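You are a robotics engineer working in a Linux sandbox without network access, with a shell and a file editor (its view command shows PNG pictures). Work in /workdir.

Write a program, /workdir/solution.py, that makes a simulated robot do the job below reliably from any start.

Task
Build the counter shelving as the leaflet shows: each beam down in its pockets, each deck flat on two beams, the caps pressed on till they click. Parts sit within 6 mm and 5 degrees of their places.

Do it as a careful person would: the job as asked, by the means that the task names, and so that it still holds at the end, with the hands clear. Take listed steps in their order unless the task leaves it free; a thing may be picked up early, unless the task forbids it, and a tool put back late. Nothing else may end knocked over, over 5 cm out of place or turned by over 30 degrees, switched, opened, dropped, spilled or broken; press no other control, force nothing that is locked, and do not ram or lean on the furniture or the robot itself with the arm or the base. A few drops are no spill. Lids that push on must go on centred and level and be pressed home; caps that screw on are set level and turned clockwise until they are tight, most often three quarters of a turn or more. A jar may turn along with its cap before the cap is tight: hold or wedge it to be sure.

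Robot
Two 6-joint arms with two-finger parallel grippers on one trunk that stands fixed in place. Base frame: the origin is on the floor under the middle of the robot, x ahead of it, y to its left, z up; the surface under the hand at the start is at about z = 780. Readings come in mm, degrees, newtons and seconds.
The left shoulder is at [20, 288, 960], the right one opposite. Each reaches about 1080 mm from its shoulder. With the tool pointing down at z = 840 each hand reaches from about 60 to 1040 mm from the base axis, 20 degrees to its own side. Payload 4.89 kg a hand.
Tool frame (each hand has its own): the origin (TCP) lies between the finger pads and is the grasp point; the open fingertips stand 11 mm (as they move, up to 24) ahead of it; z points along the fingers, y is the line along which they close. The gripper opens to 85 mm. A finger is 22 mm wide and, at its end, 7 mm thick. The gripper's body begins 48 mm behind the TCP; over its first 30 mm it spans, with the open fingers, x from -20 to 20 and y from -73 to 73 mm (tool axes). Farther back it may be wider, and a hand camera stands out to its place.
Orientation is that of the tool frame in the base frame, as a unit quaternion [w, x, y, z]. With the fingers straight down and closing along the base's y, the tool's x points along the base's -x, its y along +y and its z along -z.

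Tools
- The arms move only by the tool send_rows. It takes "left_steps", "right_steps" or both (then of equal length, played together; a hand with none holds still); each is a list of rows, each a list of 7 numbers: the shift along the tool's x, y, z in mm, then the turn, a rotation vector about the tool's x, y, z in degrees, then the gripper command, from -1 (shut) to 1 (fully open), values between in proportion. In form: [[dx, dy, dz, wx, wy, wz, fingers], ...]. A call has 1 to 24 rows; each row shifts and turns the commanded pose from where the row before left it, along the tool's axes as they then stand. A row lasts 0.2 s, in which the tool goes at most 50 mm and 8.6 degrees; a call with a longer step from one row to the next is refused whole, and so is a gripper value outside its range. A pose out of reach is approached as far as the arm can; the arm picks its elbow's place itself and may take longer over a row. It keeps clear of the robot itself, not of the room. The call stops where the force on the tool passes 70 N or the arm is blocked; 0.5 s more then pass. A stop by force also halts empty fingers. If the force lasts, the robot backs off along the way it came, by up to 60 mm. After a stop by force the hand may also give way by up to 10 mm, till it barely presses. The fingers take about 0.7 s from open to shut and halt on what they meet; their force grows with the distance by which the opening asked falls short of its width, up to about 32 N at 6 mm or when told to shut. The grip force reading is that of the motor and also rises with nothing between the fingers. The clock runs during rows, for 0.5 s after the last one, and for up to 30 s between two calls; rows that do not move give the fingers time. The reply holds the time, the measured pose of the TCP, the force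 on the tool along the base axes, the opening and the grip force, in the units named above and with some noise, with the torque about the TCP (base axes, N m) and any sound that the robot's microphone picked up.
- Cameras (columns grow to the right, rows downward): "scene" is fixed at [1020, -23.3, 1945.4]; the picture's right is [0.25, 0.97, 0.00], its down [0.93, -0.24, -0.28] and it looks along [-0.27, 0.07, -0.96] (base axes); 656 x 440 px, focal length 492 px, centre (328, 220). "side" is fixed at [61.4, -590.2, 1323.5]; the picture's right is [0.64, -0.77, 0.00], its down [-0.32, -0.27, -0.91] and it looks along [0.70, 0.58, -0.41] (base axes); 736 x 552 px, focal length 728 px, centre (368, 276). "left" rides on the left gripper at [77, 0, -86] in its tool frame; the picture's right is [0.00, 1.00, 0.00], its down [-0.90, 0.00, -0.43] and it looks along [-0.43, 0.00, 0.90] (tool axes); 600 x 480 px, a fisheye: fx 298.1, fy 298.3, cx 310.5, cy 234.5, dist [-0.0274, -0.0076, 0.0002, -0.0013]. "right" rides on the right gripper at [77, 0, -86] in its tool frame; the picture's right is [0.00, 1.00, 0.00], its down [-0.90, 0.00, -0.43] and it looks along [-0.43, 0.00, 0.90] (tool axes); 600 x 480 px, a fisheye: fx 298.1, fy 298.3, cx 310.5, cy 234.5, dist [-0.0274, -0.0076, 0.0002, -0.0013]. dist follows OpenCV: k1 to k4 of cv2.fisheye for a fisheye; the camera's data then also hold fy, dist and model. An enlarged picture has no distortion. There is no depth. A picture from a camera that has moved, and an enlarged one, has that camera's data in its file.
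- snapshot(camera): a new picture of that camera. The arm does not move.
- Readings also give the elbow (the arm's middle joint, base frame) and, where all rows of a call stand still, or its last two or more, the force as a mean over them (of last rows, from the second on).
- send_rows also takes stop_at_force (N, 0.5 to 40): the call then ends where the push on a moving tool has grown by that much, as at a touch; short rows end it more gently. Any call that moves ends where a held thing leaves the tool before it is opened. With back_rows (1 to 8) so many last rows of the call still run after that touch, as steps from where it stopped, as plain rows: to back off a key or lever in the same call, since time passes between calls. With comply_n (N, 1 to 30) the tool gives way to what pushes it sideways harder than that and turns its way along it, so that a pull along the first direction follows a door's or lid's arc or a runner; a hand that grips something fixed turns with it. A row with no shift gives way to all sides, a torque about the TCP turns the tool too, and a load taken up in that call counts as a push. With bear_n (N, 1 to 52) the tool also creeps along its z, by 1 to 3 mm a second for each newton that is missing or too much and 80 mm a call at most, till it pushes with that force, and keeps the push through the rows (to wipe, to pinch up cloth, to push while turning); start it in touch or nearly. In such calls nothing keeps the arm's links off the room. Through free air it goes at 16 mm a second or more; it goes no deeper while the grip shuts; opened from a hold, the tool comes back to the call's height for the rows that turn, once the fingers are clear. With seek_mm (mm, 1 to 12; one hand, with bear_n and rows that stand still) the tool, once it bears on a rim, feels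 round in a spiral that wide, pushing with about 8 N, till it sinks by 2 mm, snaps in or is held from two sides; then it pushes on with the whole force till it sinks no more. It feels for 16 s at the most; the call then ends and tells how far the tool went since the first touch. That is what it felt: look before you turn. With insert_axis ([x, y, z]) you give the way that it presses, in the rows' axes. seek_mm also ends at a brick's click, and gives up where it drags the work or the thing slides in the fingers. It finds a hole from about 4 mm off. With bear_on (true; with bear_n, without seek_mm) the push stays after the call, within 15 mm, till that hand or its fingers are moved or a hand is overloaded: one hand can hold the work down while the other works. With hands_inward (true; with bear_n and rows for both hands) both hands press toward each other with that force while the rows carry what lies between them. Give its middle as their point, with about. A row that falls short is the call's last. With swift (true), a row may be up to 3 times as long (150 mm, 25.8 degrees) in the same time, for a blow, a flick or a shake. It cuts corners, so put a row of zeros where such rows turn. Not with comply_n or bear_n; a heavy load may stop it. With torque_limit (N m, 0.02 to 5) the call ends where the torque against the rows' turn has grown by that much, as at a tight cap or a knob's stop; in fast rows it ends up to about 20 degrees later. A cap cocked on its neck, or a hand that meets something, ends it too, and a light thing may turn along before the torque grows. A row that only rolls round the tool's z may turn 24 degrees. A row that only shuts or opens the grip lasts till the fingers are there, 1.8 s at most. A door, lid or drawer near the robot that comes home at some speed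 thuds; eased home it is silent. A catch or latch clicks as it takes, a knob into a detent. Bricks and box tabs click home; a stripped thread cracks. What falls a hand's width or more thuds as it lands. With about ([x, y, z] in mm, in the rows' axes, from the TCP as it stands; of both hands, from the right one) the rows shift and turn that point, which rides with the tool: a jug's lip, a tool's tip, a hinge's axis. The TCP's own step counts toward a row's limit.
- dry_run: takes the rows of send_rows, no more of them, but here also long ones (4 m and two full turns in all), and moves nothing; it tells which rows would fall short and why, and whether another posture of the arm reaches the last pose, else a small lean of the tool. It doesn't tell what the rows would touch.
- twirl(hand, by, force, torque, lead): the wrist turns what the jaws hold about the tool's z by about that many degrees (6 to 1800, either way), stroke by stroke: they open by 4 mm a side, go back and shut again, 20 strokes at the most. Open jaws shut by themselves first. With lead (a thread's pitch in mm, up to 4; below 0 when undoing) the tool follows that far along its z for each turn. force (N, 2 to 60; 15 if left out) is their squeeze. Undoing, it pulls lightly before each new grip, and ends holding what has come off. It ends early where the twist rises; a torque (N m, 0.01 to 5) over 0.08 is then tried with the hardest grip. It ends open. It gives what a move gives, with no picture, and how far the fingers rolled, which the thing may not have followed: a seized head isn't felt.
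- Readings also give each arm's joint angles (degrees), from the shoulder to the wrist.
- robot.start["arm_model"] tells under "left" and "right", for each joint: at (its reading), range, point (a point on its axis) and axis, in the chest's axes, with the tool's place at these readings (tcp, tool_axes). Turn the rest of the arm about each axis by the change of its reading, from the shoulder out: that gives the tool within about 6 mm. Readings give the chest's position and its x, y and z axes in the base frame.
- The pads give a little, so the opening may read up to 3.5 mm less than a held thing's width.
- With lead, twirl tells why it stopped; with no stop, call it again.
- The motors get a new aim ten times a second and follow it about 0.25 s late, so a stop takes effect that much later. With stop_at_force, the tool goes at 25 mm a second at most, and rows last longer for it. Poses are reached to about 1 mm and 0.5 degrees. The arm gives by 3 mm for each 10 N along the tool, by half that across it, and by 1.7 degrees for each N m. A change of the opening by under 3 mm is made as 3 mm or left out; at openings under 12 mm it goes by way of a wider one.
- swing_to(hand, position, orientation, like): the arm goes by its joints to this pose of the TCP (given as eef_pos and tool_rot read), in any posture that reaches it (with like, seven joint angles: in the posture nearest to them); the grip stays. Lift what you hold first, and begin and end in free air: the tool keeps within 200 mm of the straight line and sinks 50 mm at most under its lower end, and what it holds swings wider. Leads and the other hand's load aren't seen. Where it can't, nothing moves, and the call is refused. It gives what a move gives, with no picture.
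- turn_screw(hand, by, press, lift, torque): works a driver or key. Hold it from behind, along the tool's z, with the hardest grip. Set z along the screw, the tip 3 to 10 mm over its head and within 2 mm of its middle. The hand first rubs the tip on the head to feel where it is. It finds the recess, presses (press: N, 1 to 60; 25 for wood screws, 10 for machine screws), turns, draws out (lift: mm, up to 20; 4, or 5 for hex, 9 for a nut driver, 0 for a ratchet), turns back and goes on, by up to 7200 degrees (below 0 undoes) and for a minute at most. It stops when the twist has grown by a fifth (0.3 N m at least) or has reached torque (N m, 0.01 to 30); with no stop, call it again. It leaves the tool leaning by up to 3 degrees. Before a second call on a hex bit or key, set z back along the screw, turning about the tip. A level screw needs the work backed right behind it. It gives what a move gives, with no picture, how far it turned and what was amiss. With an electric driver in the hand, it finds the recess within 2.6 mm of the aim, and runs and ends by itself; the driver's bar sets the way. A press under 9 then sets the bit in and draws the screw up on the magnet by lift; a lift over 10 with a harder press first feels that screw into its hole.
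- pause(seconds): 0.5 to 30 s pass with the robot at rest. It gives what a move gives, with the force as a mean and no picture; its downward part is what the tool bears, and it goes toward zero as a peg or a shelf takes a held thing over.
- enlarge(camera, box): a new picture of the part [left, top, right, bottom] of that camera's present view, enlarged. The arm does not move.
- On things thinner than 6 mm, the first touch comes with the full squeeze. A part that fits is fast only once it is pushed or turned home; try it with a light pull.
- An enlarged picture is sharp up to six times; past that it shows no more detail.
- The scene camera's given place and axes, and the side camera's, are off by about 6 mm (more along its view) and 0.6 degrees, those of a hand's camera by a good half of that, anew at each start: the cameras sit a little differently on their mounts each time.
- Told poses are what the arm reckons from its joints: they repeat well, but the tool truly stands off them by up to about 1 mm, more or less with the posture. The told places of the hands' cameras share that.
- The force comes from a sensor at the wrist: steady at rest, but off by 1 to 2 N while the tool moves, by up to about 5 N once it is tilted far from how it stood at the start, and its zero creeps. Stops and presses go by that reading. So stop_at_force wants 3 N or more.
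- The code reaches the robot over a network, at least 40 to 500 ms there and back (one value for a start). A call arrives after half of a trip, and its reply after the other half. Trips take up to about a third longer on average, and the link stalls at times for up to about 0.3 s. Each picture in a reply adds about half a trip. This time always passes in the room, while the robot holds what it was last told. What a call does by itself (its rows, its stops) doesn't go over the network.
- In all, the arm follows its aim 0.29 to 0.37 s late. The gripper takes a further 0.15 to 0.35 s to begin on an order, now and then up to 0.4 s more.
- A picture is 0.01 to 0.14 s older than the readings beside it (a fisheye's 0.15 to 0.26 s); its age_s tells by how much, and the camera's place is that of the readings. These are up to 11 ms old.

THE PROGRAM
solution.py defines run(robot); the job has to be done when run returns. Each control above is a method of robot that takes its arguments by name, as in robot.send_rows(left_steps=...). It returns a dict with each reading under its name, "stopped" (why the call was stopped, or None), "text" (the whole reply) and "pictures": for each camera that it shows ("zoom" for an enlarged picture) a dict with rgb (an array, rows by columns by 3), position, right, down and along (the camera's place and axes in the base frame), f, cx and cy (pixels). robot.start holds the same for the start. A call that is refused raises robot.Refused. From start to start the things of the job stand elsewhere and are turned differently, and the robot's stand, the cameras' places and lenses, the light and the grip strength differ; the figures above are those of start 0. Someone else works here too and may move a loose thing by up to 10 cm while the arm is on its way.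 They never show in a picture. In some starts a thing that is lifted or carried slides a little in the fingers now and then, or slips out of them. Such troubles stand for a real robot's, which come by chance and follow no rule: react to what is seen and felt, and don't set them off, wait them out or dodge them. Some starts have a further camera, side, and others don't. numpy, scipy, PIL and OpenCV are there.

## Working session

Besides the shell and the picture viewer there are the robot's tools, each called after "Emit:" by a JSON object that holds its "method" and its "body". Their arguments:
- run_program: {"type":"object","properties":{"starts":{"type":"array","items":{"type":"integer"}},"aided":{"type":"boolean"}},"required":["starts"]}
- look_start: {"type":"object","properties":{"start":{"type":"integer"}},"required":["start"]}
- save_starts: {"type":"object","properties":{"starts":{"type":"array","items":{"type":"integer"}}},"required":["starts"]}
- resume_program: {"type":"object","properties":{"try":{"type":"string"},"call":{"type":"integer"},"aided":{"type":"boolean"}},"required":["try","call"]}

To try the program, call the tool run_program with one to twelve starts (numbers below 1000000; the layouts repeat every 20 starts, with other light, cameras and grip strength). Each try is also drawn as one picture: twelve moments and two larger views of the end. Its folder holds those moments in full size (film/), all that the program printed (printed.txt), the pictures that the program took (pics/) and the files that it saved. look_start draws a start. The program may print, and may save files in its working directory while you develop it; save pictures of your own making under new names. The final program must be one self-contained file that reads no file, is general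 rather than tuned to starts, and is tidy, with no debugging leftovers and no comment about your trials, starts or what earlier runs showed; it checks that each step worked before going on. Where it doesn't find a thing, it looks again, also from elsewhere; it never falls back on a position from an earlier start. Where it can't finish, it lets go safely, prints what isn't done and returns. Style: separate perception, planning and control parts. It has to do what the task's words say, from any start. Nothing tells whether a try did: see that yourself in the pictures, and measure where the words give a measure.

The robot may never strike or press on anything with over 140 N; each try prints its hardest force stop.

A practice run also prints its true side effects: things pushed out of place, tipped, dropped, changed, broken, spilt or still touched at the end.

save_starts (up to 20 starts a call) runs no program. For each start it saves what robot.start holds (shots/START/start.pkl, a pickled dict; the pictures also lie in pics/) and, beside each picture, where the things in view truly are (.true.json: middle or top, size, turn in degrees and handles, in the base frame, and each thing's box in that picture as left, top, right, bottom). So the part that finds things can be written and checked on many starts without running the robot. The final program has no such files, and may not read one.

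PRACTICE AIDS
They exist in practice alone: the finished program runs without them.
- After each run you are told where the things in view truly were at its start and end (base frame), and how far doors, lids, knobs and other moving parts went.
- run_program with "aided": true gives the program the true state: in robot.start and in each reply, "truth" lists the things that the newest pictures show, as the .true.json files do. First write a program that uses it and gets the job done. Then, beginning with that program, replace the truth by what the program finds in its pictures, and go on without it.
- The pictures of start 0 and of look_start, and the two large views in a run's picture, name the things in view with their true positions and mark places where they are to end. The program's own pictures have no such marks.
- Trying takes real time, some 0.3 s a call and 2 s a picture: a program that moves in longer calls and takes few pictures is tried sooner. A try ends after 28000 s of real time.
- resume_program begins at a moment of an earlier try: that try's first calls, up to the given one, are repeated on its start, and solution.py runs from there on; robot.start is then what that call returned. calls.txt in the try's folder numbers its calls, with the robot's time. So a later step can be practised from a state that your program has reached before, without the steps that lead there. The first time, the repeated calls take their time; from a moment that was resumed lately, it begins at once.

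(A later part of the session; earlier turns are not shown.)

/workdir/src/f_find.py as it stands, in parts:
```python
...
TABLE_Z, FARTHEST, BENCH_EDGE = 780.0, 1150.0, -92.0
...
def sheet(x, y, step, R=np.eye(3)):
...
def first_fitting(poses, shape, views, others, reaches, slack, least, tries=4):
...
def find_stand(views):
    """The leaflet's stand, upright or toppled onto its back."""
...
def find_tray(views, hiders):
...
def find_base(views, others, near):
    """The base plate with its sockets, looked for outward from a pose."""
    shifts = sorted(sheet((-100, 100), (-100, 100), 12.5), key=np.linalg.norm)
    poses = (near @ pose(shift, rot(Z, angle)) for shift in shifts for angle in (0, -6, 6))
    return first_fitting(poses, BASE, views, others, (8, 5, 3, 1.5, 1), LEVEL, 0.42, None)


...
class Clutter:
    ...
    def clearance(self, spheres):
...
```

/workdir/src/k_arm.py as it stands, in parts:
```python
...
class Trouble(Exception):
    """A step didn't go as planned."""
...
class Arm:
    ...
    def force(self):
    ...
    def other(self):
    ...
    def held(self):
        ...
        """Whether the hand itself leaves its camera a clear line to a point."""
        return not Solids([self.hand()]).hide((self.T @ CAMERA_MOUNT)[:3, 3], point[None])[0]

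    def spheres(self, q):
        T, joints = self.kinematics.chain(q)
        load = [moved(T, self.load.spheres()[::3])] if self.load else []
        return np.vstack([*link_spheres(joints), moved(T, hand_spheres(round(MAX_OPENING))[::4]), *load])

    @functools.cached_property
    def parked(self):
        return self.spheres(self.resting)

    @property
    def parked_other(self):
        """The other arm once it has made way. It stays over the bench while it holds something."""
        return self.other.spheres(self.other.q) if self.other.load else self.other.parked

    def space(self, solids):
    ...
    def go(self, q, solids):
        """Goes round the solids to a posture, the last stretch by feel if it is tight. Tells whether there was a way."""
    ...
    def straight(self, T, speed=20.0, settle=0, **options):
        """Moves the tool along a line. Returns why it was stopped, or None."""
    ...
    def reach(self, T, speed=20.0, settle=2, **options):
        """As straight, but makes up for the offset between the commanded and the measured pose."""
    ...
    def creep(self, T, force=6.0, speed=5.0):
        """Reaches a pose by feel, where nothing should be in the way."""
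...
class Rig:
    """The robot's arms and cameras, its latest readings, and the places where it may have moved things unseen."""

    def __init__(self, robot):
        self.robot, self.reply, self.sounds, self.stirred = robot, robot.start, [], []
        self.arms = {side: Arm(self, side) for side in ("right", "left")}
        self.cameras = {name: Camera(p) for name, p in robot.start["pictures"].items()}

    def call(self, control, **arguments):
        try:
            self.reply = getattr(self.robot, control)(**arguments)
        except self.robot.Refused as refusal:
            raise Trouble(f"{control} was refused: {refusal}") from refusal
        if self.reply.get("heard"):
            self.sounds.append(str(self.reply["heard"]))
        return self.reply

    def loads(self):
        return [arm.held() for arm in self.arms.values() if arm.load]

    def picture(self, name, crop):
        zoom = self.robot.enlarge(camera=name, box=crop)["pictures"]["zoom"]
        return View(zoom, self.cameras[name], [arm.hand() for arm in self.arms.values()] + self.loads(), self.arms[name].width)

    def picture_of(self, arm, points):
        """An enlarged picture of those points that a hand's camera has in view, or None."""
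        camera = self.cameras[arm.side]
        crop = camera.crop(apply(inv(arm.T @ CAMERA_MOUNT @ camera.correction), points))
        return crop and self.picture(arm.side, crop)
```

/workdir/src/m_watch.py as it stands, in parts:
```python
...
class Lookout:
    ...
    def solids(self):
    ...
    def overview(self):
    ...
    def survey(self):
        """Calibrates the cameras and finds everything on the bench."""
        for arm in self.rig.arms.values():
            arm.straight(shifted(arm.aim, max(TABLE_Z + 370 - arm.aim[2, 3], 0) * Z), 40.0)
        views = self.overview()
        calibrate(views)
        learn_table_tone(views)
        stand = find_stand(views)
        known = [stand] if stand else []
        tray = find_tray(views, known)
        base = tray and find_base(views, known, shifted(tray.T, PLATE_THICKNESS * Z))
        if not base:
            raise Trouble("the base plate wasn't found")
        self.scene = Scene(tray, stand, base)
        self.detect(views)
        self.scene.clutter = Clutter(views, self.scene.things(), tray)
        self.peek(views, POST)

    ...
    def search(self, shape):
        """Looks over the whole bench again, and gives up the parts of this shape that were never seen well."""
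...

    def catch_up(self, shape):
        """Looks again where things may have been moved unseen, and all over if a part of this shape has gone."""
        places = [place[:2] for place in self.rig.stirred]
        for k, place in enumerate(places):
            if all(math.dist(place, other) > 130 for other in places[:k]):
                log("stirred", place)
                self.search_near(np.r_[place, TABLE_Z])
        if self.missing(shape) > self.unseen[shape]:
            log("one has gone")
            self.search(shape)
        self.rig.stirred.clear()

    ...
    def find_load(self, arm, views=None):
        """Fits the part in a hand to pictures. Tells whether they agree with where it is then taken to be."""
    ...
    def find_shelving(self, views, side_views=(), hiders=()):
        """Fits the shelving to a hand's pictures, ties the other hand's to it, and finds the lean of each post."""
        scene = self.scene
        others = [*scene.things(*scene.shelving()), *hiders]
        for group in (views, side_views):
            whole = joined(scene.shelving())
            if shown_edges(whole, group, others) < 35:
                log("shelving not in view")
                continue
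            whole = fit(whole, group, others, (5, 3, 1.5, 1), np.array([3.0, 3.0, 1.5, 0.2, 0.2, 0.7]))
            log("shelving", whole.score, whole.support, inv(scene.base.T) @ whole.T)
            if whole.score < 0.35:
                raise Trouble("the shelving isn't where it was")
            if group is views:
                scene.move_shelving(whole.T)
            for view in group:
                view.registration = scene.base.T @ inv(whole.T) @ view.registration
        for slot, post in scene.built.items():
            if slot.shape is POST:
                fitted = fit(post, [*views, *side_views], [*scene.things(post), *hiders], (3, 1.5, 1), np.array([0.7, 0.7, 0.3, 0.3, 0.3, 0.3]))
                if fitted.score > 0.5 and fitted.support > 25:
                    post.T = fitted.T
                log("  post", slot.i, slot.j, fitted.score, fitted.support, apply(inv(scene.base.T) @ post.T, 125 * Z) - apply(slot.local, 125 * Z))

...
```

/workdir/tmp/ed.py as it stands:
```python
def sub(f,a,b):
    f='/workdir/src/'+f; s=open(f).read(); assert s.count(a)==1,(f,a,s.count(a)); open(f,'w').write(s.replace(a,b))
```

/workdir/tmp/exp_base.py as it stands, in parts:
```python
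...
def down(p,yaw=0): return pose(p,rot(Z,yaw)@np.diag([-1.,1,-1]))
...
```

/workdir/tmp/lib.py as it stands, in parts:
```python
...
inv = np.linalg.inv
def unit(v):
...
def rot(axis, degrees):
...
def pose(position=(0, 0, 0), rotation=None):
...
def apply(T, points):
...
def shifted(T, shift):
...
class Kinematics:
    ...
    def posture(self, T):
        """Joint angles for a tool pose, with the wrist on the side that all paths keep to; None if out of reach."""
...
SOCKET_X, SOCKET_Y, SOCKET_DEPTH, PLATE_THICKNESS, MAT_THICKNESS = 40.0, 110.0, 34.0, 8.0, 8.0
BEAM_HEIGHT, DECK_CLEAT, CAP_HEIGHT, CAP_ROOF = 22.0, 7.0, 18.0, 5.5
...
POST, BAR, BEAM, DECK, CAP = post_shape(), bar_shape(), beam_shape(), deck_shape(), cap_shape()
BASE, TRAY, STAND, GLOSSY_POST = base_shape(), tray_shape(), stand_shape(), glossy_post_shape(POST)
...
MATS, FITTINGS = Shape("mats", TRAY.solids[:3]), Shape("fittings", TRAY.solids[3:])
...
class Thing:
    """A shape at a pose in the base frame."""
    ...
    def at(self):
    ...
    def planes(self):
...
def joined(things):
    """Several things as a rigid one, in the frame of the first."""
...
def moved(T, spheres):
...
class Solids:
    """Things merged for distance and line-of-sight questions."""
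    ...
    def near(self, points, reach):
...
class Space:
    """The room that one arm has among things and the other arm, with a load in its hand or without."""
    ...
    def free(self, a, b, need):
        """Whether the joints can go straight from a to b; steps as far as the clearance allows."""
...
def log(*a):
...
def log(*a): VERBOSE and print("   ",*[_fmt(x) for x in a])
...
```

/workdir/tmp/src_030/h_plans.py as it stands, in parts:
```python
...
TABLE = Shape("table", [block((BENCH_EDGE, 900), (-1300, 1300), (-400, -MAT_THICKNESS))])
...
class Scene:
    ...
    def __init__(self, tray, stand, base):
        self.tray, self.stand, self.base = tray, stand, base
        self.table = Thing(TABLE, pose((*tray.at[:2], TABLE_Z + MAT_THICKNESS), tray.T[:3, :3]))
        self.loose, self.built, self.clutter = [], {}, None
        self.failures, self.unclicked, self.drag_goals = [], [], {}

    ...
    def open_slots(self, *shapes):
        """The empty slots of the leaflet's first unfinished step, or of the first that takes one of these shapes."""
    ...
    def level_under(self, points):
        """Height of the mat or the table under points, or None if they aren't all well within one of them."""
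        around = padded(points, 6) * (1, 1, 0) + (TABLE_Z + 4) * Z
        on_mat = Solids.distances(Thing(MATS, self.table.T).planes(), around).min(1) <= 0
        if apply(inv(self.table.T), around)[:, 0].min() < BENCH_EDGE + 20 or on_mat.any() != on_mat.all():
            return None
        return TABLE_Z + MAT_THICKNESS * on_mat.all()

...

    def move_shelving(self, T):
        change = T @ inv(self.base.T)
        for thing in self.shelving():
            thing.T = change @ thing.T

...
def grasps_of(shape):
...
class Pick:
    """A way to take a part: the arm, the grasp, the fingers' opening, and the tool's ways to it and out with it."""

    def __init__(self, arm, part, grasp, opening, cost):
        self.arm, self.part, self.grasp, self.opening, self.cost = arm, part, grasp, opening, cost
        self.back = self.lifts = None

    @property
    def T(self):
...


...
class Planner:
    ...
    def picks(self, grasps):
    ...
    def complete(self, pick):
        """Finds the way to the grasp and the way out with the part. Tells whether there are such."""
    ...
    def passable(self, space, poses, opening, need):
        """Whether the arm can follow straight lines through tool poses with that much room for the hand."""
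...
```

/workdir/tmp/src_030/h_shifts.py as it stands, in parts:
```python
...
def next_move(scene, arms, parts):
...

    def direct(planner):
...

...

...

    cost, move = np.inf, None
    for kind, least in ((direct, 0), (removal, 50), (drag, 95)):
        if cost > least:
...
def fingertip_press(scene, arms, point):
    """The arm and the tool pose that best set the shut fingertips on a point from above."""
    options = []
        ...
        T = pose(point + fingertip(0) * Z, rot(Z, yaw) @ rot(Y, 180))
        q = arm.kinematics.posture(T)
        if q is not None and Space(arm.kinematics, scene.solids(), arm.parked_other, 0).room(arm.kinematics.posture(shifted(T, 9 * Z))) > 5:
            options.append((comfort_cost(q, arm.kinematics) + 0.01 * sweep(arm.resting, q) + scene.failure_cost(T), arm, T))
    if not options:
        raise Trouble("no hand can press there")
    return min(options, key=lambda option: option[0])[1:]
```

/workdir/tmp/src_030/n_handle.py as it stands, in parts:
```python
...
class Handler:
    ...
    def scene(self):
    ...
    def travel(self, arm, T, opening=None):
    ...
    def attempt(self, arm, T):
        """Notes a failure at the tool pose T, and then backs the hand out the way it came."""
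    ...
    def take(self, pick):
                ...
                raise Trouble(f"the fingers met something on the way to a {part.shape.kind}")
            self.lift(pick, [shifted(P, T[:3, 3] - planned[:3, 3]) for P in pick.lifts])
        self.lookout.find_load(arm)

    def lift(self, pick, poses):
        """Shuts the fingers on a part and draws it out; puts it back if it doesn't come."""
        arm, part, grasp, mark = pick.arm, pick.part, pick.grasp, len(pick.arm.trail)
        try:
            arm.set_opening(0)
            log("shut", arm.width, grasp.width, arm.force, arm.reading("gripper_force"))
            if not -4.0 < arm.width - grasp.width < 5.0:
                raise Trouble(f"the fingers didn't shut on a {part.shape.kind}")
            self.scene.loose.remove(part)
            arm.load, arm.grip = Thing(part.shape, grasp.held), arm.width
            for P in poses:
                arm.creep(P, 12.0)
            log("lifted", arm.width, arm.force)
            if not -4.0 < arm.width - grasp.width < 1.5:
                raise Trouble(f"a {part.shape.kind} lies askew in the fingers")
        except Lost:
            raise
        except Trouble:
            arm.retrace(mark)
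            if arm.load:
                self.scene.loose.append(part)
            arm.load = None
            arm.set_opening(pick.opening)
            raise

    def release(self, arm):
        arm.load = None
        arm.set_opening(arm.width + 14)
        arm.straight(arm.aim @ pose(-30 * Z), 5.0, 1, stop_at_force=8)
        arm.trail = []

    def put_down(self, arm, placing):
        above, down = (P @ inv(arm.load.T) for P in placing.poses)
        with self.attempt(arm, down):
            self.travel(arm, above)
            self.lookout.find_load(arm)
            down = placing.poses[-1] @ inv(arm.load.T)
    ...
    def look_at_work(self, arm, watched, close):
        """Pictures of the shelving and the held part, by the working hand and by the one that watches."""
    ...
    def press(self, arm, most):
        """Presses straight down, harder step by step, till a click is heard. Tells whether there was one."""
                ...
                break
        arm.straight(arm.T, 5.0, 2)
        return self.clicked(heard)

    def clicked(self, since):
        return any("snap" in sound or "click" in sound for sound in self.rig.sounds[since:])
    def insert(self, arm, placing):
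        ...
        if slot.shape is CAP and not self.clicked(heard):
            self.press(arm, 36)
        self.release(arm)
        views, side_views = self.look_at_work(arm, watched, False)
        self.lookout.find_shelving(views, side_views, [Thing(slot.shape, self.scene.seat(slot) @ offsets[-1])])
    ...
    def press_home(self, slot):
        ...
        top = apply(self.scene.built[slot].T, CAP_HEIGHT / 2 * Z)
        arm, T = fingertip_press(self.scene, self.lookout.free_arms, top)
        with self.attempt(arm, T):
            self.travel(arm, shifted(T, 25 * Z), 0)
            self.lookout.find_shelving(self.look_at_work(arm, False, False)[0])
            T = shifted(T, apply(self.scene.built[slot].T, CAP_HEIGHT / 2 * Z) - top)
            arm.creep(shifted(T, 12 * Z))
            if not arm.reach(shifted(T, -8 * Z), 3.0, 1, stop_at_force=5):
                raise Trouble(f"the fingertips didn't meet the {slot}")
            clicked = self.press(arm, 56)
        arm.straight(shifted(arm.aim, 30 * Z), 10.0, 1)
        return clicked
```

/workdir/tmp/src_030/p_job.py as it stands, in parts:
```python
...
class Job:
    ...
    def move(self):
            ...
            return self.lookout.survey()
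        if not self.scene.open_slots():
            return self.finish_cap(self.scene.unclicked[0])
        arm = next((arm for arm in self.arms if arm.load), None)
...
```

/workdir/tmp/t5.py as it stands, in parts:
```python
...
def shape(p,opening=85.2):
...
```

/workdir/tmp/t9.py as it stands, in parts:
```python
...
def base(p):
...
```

```bash
cd /workdir/tmp; python3 - <<'E'
from ed import sub
sub('h_plans.py','''        self.back = self.lifts = None
''','''        self.back = self.lifts = self.pull = None
''')
sub('h_plans.py','''    """A way to take a part: the arm, the grasp, the fingers' opening, and the tool's ways to it and out with it."""
''','''    """A way to take a part: the arm, the grasp, the fingers' opening, and the tool's ways to it and out with it.

    A part that is wedged isn't lifted, but only pulled free."""
''')
sub('h_shifts.py','''    @functools.cached_property
    def new_goals(self):''','''    def unwedging(self):
        """For a post that is pinched between the tray's holders: the pick that pulls it free lengthwise, with its cost."""
        part, fittings = self.part, Solids([Thing(FITTINGS, self.scene.tray.T)])

        def room(shift):
            return fittings.clearance(moved(shifted(part.T, shift), part.shape.spheres))

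        if part.shape is not POST or abs(part.T[2, 2]) > 0.3 or not -4 < max(room(d * part.T[:3, 0] + 3 * Z) for d in range(-4, 5)) < 0.3:
            return None
        pulls = (sign * far * unit(part.T[:3, 2] * (1, 1, 0)) for far in range(6, 60, 2) for sign in (1, -1))
        pull = next((pull for pull in pulls if room(pull) > 4), None)
        for pick in self.picks(grasps_of(POST)) if pull is not None else ():
            self.complete(pick)
            if pick.back is not None and self.passable(self.space(pick.arm, pick.opening), [pick.T, shifted(pick.T, pull)], pick.opening, 1):
                pick.pull, pick.lifts = pull, []
                return pick.cost + 45, pick
        return None

    @functools.cached_property
    def new_goals(self):''')
sub('h_shifts.py','''    cost, move = np.inf, None
    for kind, least in''','''    pulls = {planner: planner.unwedging() for planner in planners}
    planners = [planner for planner in planners if not pulls[planner]]
    cost, move = min(filter(None, pulls.values()), key=lambda plan: plan[0], default=(np.inf, None))
    for kind, least in''')
sub('h_shifts.py','''    if not options:
        raise Trouble("no hand can press there")
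    return min(options, key=lambda option: option[0])[1:]
''','''    return min(options, key=lambda option: option[0])[1:] if options else None


def tray_hold(scene, arm, point, way):
    """The tool pose with which a hand best holds the tray down against a pull on a point, or None."""
    spots = [spot for spot in apply(scene.tray.T, sheet((-40, 260), (-420, 420), 20)) if scene.level_under(spot) == TABLE_Z + MAT_THICKNESS]
    spots.sort(key=lambda spot: np.linalg.norm(np.cross(spot - point, unit(way))) + 0.1 * math.dist(spot, point))
    return next((press[1] for press in (fingertip_press(scene, [arm], spot) for spot in spots) if press), None)
''')
sub('h_shifts.py','''that best set the shut fingertips on a point from above."""''','''that best set the shut fingertips on a point from above, or None."""''')
sub('h_shifts.py','''        q = arm.kinematics.posture(T)
        if q is not None and Space(arm.kinematics, scene.solids(), arm.parked_other, 0).room(arm.kinematics.posture(shifted(T, 9 * Z))) > 5:
''','''        q, above = arm.kinematics.posture(T), arm.kinematics.posture(shifted(T, 9 * Z))
        if q is not None and above is not None and Space(arm.kinematics, scene.solids(), arm.parked_other, 0).room(above) > 5:
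''')
sub('n_handle.py','''        arm, T = fingertip_press(self.scene, self.lookout.free_arms, top)
        with self.attempt(arm, T):
            self.travel(arm, shifted(T, 25 * Z), 0)
            self.lookout.find_shelving(self.look_at_work(arm, False, False)[0])
            T = shifted(T, apply(self.scene.built[slot].T, CAP_HEIGHT / 2 * Z) - top)
            arm.creep(shifted(T, 12 * Z))
            if not arm.reach(shifted(T, -8 * Z), 3.0, 1, stop_at_force=5):
                raise Trouble(f"the fingertips didn't meet the {slot}")
            clicked = self.press(arm, 56)
        arm.straight(shifted(arm.aim, 30 * Z), 10.0, 1)
        return clicked
''','''        plan = fingertip_press(self.scene, self.lookout.free_arms, top)
        if not plan:
            raise Trouble(f"no hand can press on the {slot}")
        arm, T = plan
        with self.attempt(arm, T):
            self.travel(arm, shifted(T, 25 * Z), 0)
            self.lookout.find_shelving(self.look_at_work(arm, False, False)[0])
            self.touch(arm, shifted(T, apply(self.scene.built[slot].T, CAP_HEIGHT / 2 * Z) - top))
            clicked = self.press(arm, 56)
        arm.straight(shifted(arm.T, 30 * Z), 10.0, 1)
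        return clicked

    def touch(self, arm, T):
        """Lowers the hand till its fingertips meet what should lie under them at this pose."""
        arm.creep(shifted(T, 12 * Z))
        if not arm.reach(shifted(T, -8 * Z), 3.0, 1, stop_at_force=5):
            raise Trouble("the fingertips didn't meet what they were to press")
''')
sub('n_handle.py','''                break
        arm.straight(arm.T, 5.0, 2)
        return self.clicked(heard)
''','''                break
        return self.clicked(heard)
''')
sub('n_handle.py','''            self.press(arm, 36)
''','''            self.press(arm, 36)
            arm.straight(arm.T, 5.0, 2)
''')
sub('n_handle.py','''            self.lift(pick, [shifted(P, T[:3, 3] - planned[:3, 3]) for P in pick.lifts])
        self.lookout.find_load(arm)
''','''            self.lift(pick, [shifted(P, T[:3, 3] - planned[:3, 3]) for P in pick.lifts])
        if pick.pull is None:
            self.lookout.find_load(arm)
        else:
            self.pull_free(arm, pick.pull)

    def pull_free(self, arm, way):
        """Pulls the held part out of a wedge and lets go. If it sits tight, the other hand holds the tray down."""
        start, helper = arm.T, arm.other
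        try:
            if not self.pull(arm, start, way, 12):
                hold = tray_hold(self.scene, helper, start[:3, 3], way)
                if hold is None:
                    raise Trouble("no hand can hold the tray")
                with self.attempt(helper, hold):
                    self.travel(helper, shifted(hold, 25 * Z), 0)
                    self.touch(helper, hold)
                    self.press(helper, 48)
                    self.rig.shaken = True
                    self.pull(arm, start, way, 58)
                helper.straight(shifted(helper.T, 30 * Z), 10.0, 1)
        finally:
            if arm.load:
                self.scene.loose.append(arm.held())
                self.scene.failures.append(start)
                self.release(arm)

    def pull(self, arm, start, way, most):
        """Pulls step by step, with no more than so much force. Tells whether the hand came the whole way from start."""
        along, unloaded = unit(way), arm.force
        for _ in range(30):
            stopped = arm.straight(shifted(arm.aim, 2.5 * along), 2.5, 2)
            come, drag = (arm.T - start)[:3, 3] @ along, (unloaded - arm.force) @ along
            log("  pull", come, drag, arm.force, arm.other.force, arm.other.T[:3, 3])
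            if stopped or drag > most or come > np.linalg.norm(way) + 15 * (drag > 8):
                break
        arm.straight(arm.T, 5.0, 2)
        return come > np.linalg.norm(way)
''')
sub('k_arm.py','''    """The robot's arms and cameras, its latest readings, and the places where it may have moved things unseen."""
''','''    """The robot's arms and cameras and its latest readings.

    It notes the places where parts may have been stirred unseen, and whether the fixtures may have been shaken."""
''')
sub('k_arm.py',"self.robot, self.reply, self.sounds, self.stirred = robot, robot.start, [], []","self.robot, self.reply, self.sounds, self.stirred, self.shaken = robot, robot.start, [], [], False")
sub('m_watch.py','''                raise Trouble("the shelving isn't where it was")
''','''                self.rig.shaken = True
                raise Trouble("the shelving isn't where it was")
''')
sub('m_watch.py','''        base = tray and find_base(views, known, shifted(tray.T, PLATE_THICKNESS * Z))
''','''        base = tray and find_base(views, known, Thing(BASE, shifted(tray.T, PLATE_THICKNESS * Z)))
''')
sub('f_find.py','''    """The base plate with its sockets, looked for outward from a pose."""
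    shifts = sorted(sheet((-100, 100), (-100, 100), 12.5), key=np.linalg.norm)
    poses = (near @ pose(shift, rot(Z, angle)) for shift in shifts for angle in (0, -6, 6))
    return first_fitting(poses, BASE, views,''','''    """The base plate with all that stands on it, looked for outward from where it is thought to be."""
    shifts = sorted(sheet((-100, 100), (-100, 100), 12.5), key=np.linalg.norm)
    poses = (near.T @ pose(shift, rot(Z, angle)) for shift in shifts for angle in (0, -6, 6))
    return first_fitting(poses, near.shape, views,''')
sub('m_watch.py','''        views = self.overview()
        self.scene.loose = [part for part in self.scene.loose if part.shape is not shape''','''        views = self.overview()
        if self.rig.shaken:
            self.find_fixtures(views)
        self.scene.loose = [part for part in self.scene.loose if part.shape is not shape''')
sub('m_watch.py','''    def catch_up(self, shape):''','''    def find_fixtures(self, views):
        """Finds the stand, the tray and the shelving anew."""
        scene, self.rig.shaken = self.scene, False
        scene.stand = find_stand(views) or scene.stand
        known = [scene.stand] if scene.stand else []
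        tray, shelving = find_tray(views, known), find_base(views, known, joined(scene.shelving()))
        log("fixtures", tray and inv(scene.tray.T) @ tray.T, shelving and inv(scene.base.T) @ shelving.T)
        if tray:
            scene.move_tray(tray.T)
        if shelving:
            scene.move_shelving(shelving.T)

    def catch_up(self, shape):''')
sub('h_plans.py','''        self.tray, self.stand, self.base = tray, stand, base
        self.table = Thing(TABLE, pose((*tray.at[:2], TABLE_Z + MAT_THICKNESS), tray.T[:3, :3]))
''','''        self.tray, self.stand, self.base = tray, stand, base
        self.table = Thing(TABLE, pose((*tray.at[:2], TABLE_Z + MAT_THICKNESS), tray.T[:3, :3]))
''')
sub('h_plans.py','''    def move_shelving(self, T):''','''    def move_tray(self, T):
        change = T @ inv(self.tray.T)
        for thing in [self.tray, *(part for part in self.loose if self.level_under(part.at) != TABLE_Z)]:
            thing.T = change @ thing.T

    def move_shelving(self, T):''')
sub('h_plans.py',"Thing(MATS, self.table.T).planes()","Thing(MATS, self.tray.T).planes()")
sub('p_job.py','''        if not self.scene.open_slots():
''','''        if self.rig.shaken:
            self.searches += 1
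            return self.lookout.search(None)
        if not self.scene.open_slots():
''')
E
grep -n "def search" -A14 ../src/m_watch.py | head -40
```

```text
95:    def search(self, shape):
96-        """Looks over the whole bench again, and gives up the parts of this shape that were never seen well."""
97-        views = self.overview()
98-        if self.rig.shaken:
99-            self.find_fixtures(views)
100-        self.scene.loose = [part for part in self.scene.loose if part.shape is not shape or part.merit > SURE_MERIT]
101-        self.refresh(views)
102-        self.detect(views)
103-        self.detect(views, *box_round(self.scene.base.at, 170, 290))
104-        self.peek(views, shape)
105-        self.unseen[shape] = self.missing(shape, SURE_MERIT)
106-
107-    def find_fixtures(self, views):
108-        """Finds the stand, the tray and the shelving anew."""
109-        scene, self.rig.shaken = self.scene, False
--
188:    def search_near(self, place, views=()):
189-        """Looks for missing parts within a good hand's length of a place."""
190-        points = place * (1, 1, 0) + sheet((-150, 150), (-150, 150), 75) + (TABLE_Z + 30) * Z
191-        views = [*views, *self.views(self.free_arms, points, 330.0, 3)]
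192-        self.refresh(views)
193-        self.detect(views, *box_round(place, 260, 63))
194-        if np.linalg.norm((place - self.scene.base.at)[:2]) < 250:
195-            self.detect(views, *box_round(self.scene.base.at, 170, 290))
196-
197-    def glance(self, part, arm):
198-        """A last look at a part from just before the touch, to see that it is still there."""
199-        views, others = self.pictures_of(arm, padded(part.spheres()[:, :3], 20)), self.scene.things(part)
200-        if shown_edges(part, views, others) < 25:
201-            return
202-        fitted = fit(part, views, others, (4, 2, 1), np.full(6, 1.5))
```

```bash
cd /workdir; ls; ls src tmp | head -120; wc -l src/*.py
```

```text
__pycache__
pics
runs
shots
solution.py
src
start0
tmp
src:
a_geometry.py
b_kinematics.py
c_shapes.py
d_camera.py
e_fit.py
f_find.py
g_paths.py
h_plans.py
h_shifts.py
i_views.py
k_arm.py
m_watch.py
n_handle.py
p_job.py

tmp:
ba0.py
ba1.py
build.sh
cal
chk.py
data.py
dev.py
e1.py
e2.py
e3.py
e4.py
e40.py
e41.py
e5.py
e6.py
e7.py
e8.py
ed.py
epi.pkl
exp_base.py
kin0.py
lib.py
lib.sh
m1.png
m2.png
m3.png
m_007_start0.png
m_007_start19.png
mem.txt
mont.py
o7.txt
plan0.py
plan1.py
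plan1_all.txt
plan2.py
plan2.txt
pp.py
replay.py
show.sh
src_026
src_028
src_029
src_030
src_030pre
sum.sh
t1.py
t10.py
t11.py
t12.py
t13.py
t14.py
t15.py
t16.py
t17.py
t18.py
t19.py
t2.py
t20.py
t21.py
t22.py
t23.py
t24.py
t3.py
t4.py
t5.py
t6.py
t7.py
t8.py
t9.py
top.py
u1.py
u2.py
u3.py
v1.py
v2.py
v3.py
v4.py
w1.py
w10.py
w11.py
w12.py
w13.py
w14.py
w15.py
w16.py
w17.py
w18.py
w2.py
w3.py
w4.py
w5.py
w6.py
w7.py
w8.py
w9.py
x.sh
    74 src/a_geometry.py
    66 src/b_kinematics.py
   355 src/c_shapes.py
   114 src/d_camera.py
   186 src/e_fit.py
   413 src/f_find.py
   151 src/g_paths.py
   414 src/h_plans.py
   286 src/h_shifts.py
    72 src/i_views.py
   204 src/k_arm.py
   291 src/m_watch.py
   295 src/n_handle.py
   171 src/p_job.py
  3092 total
```

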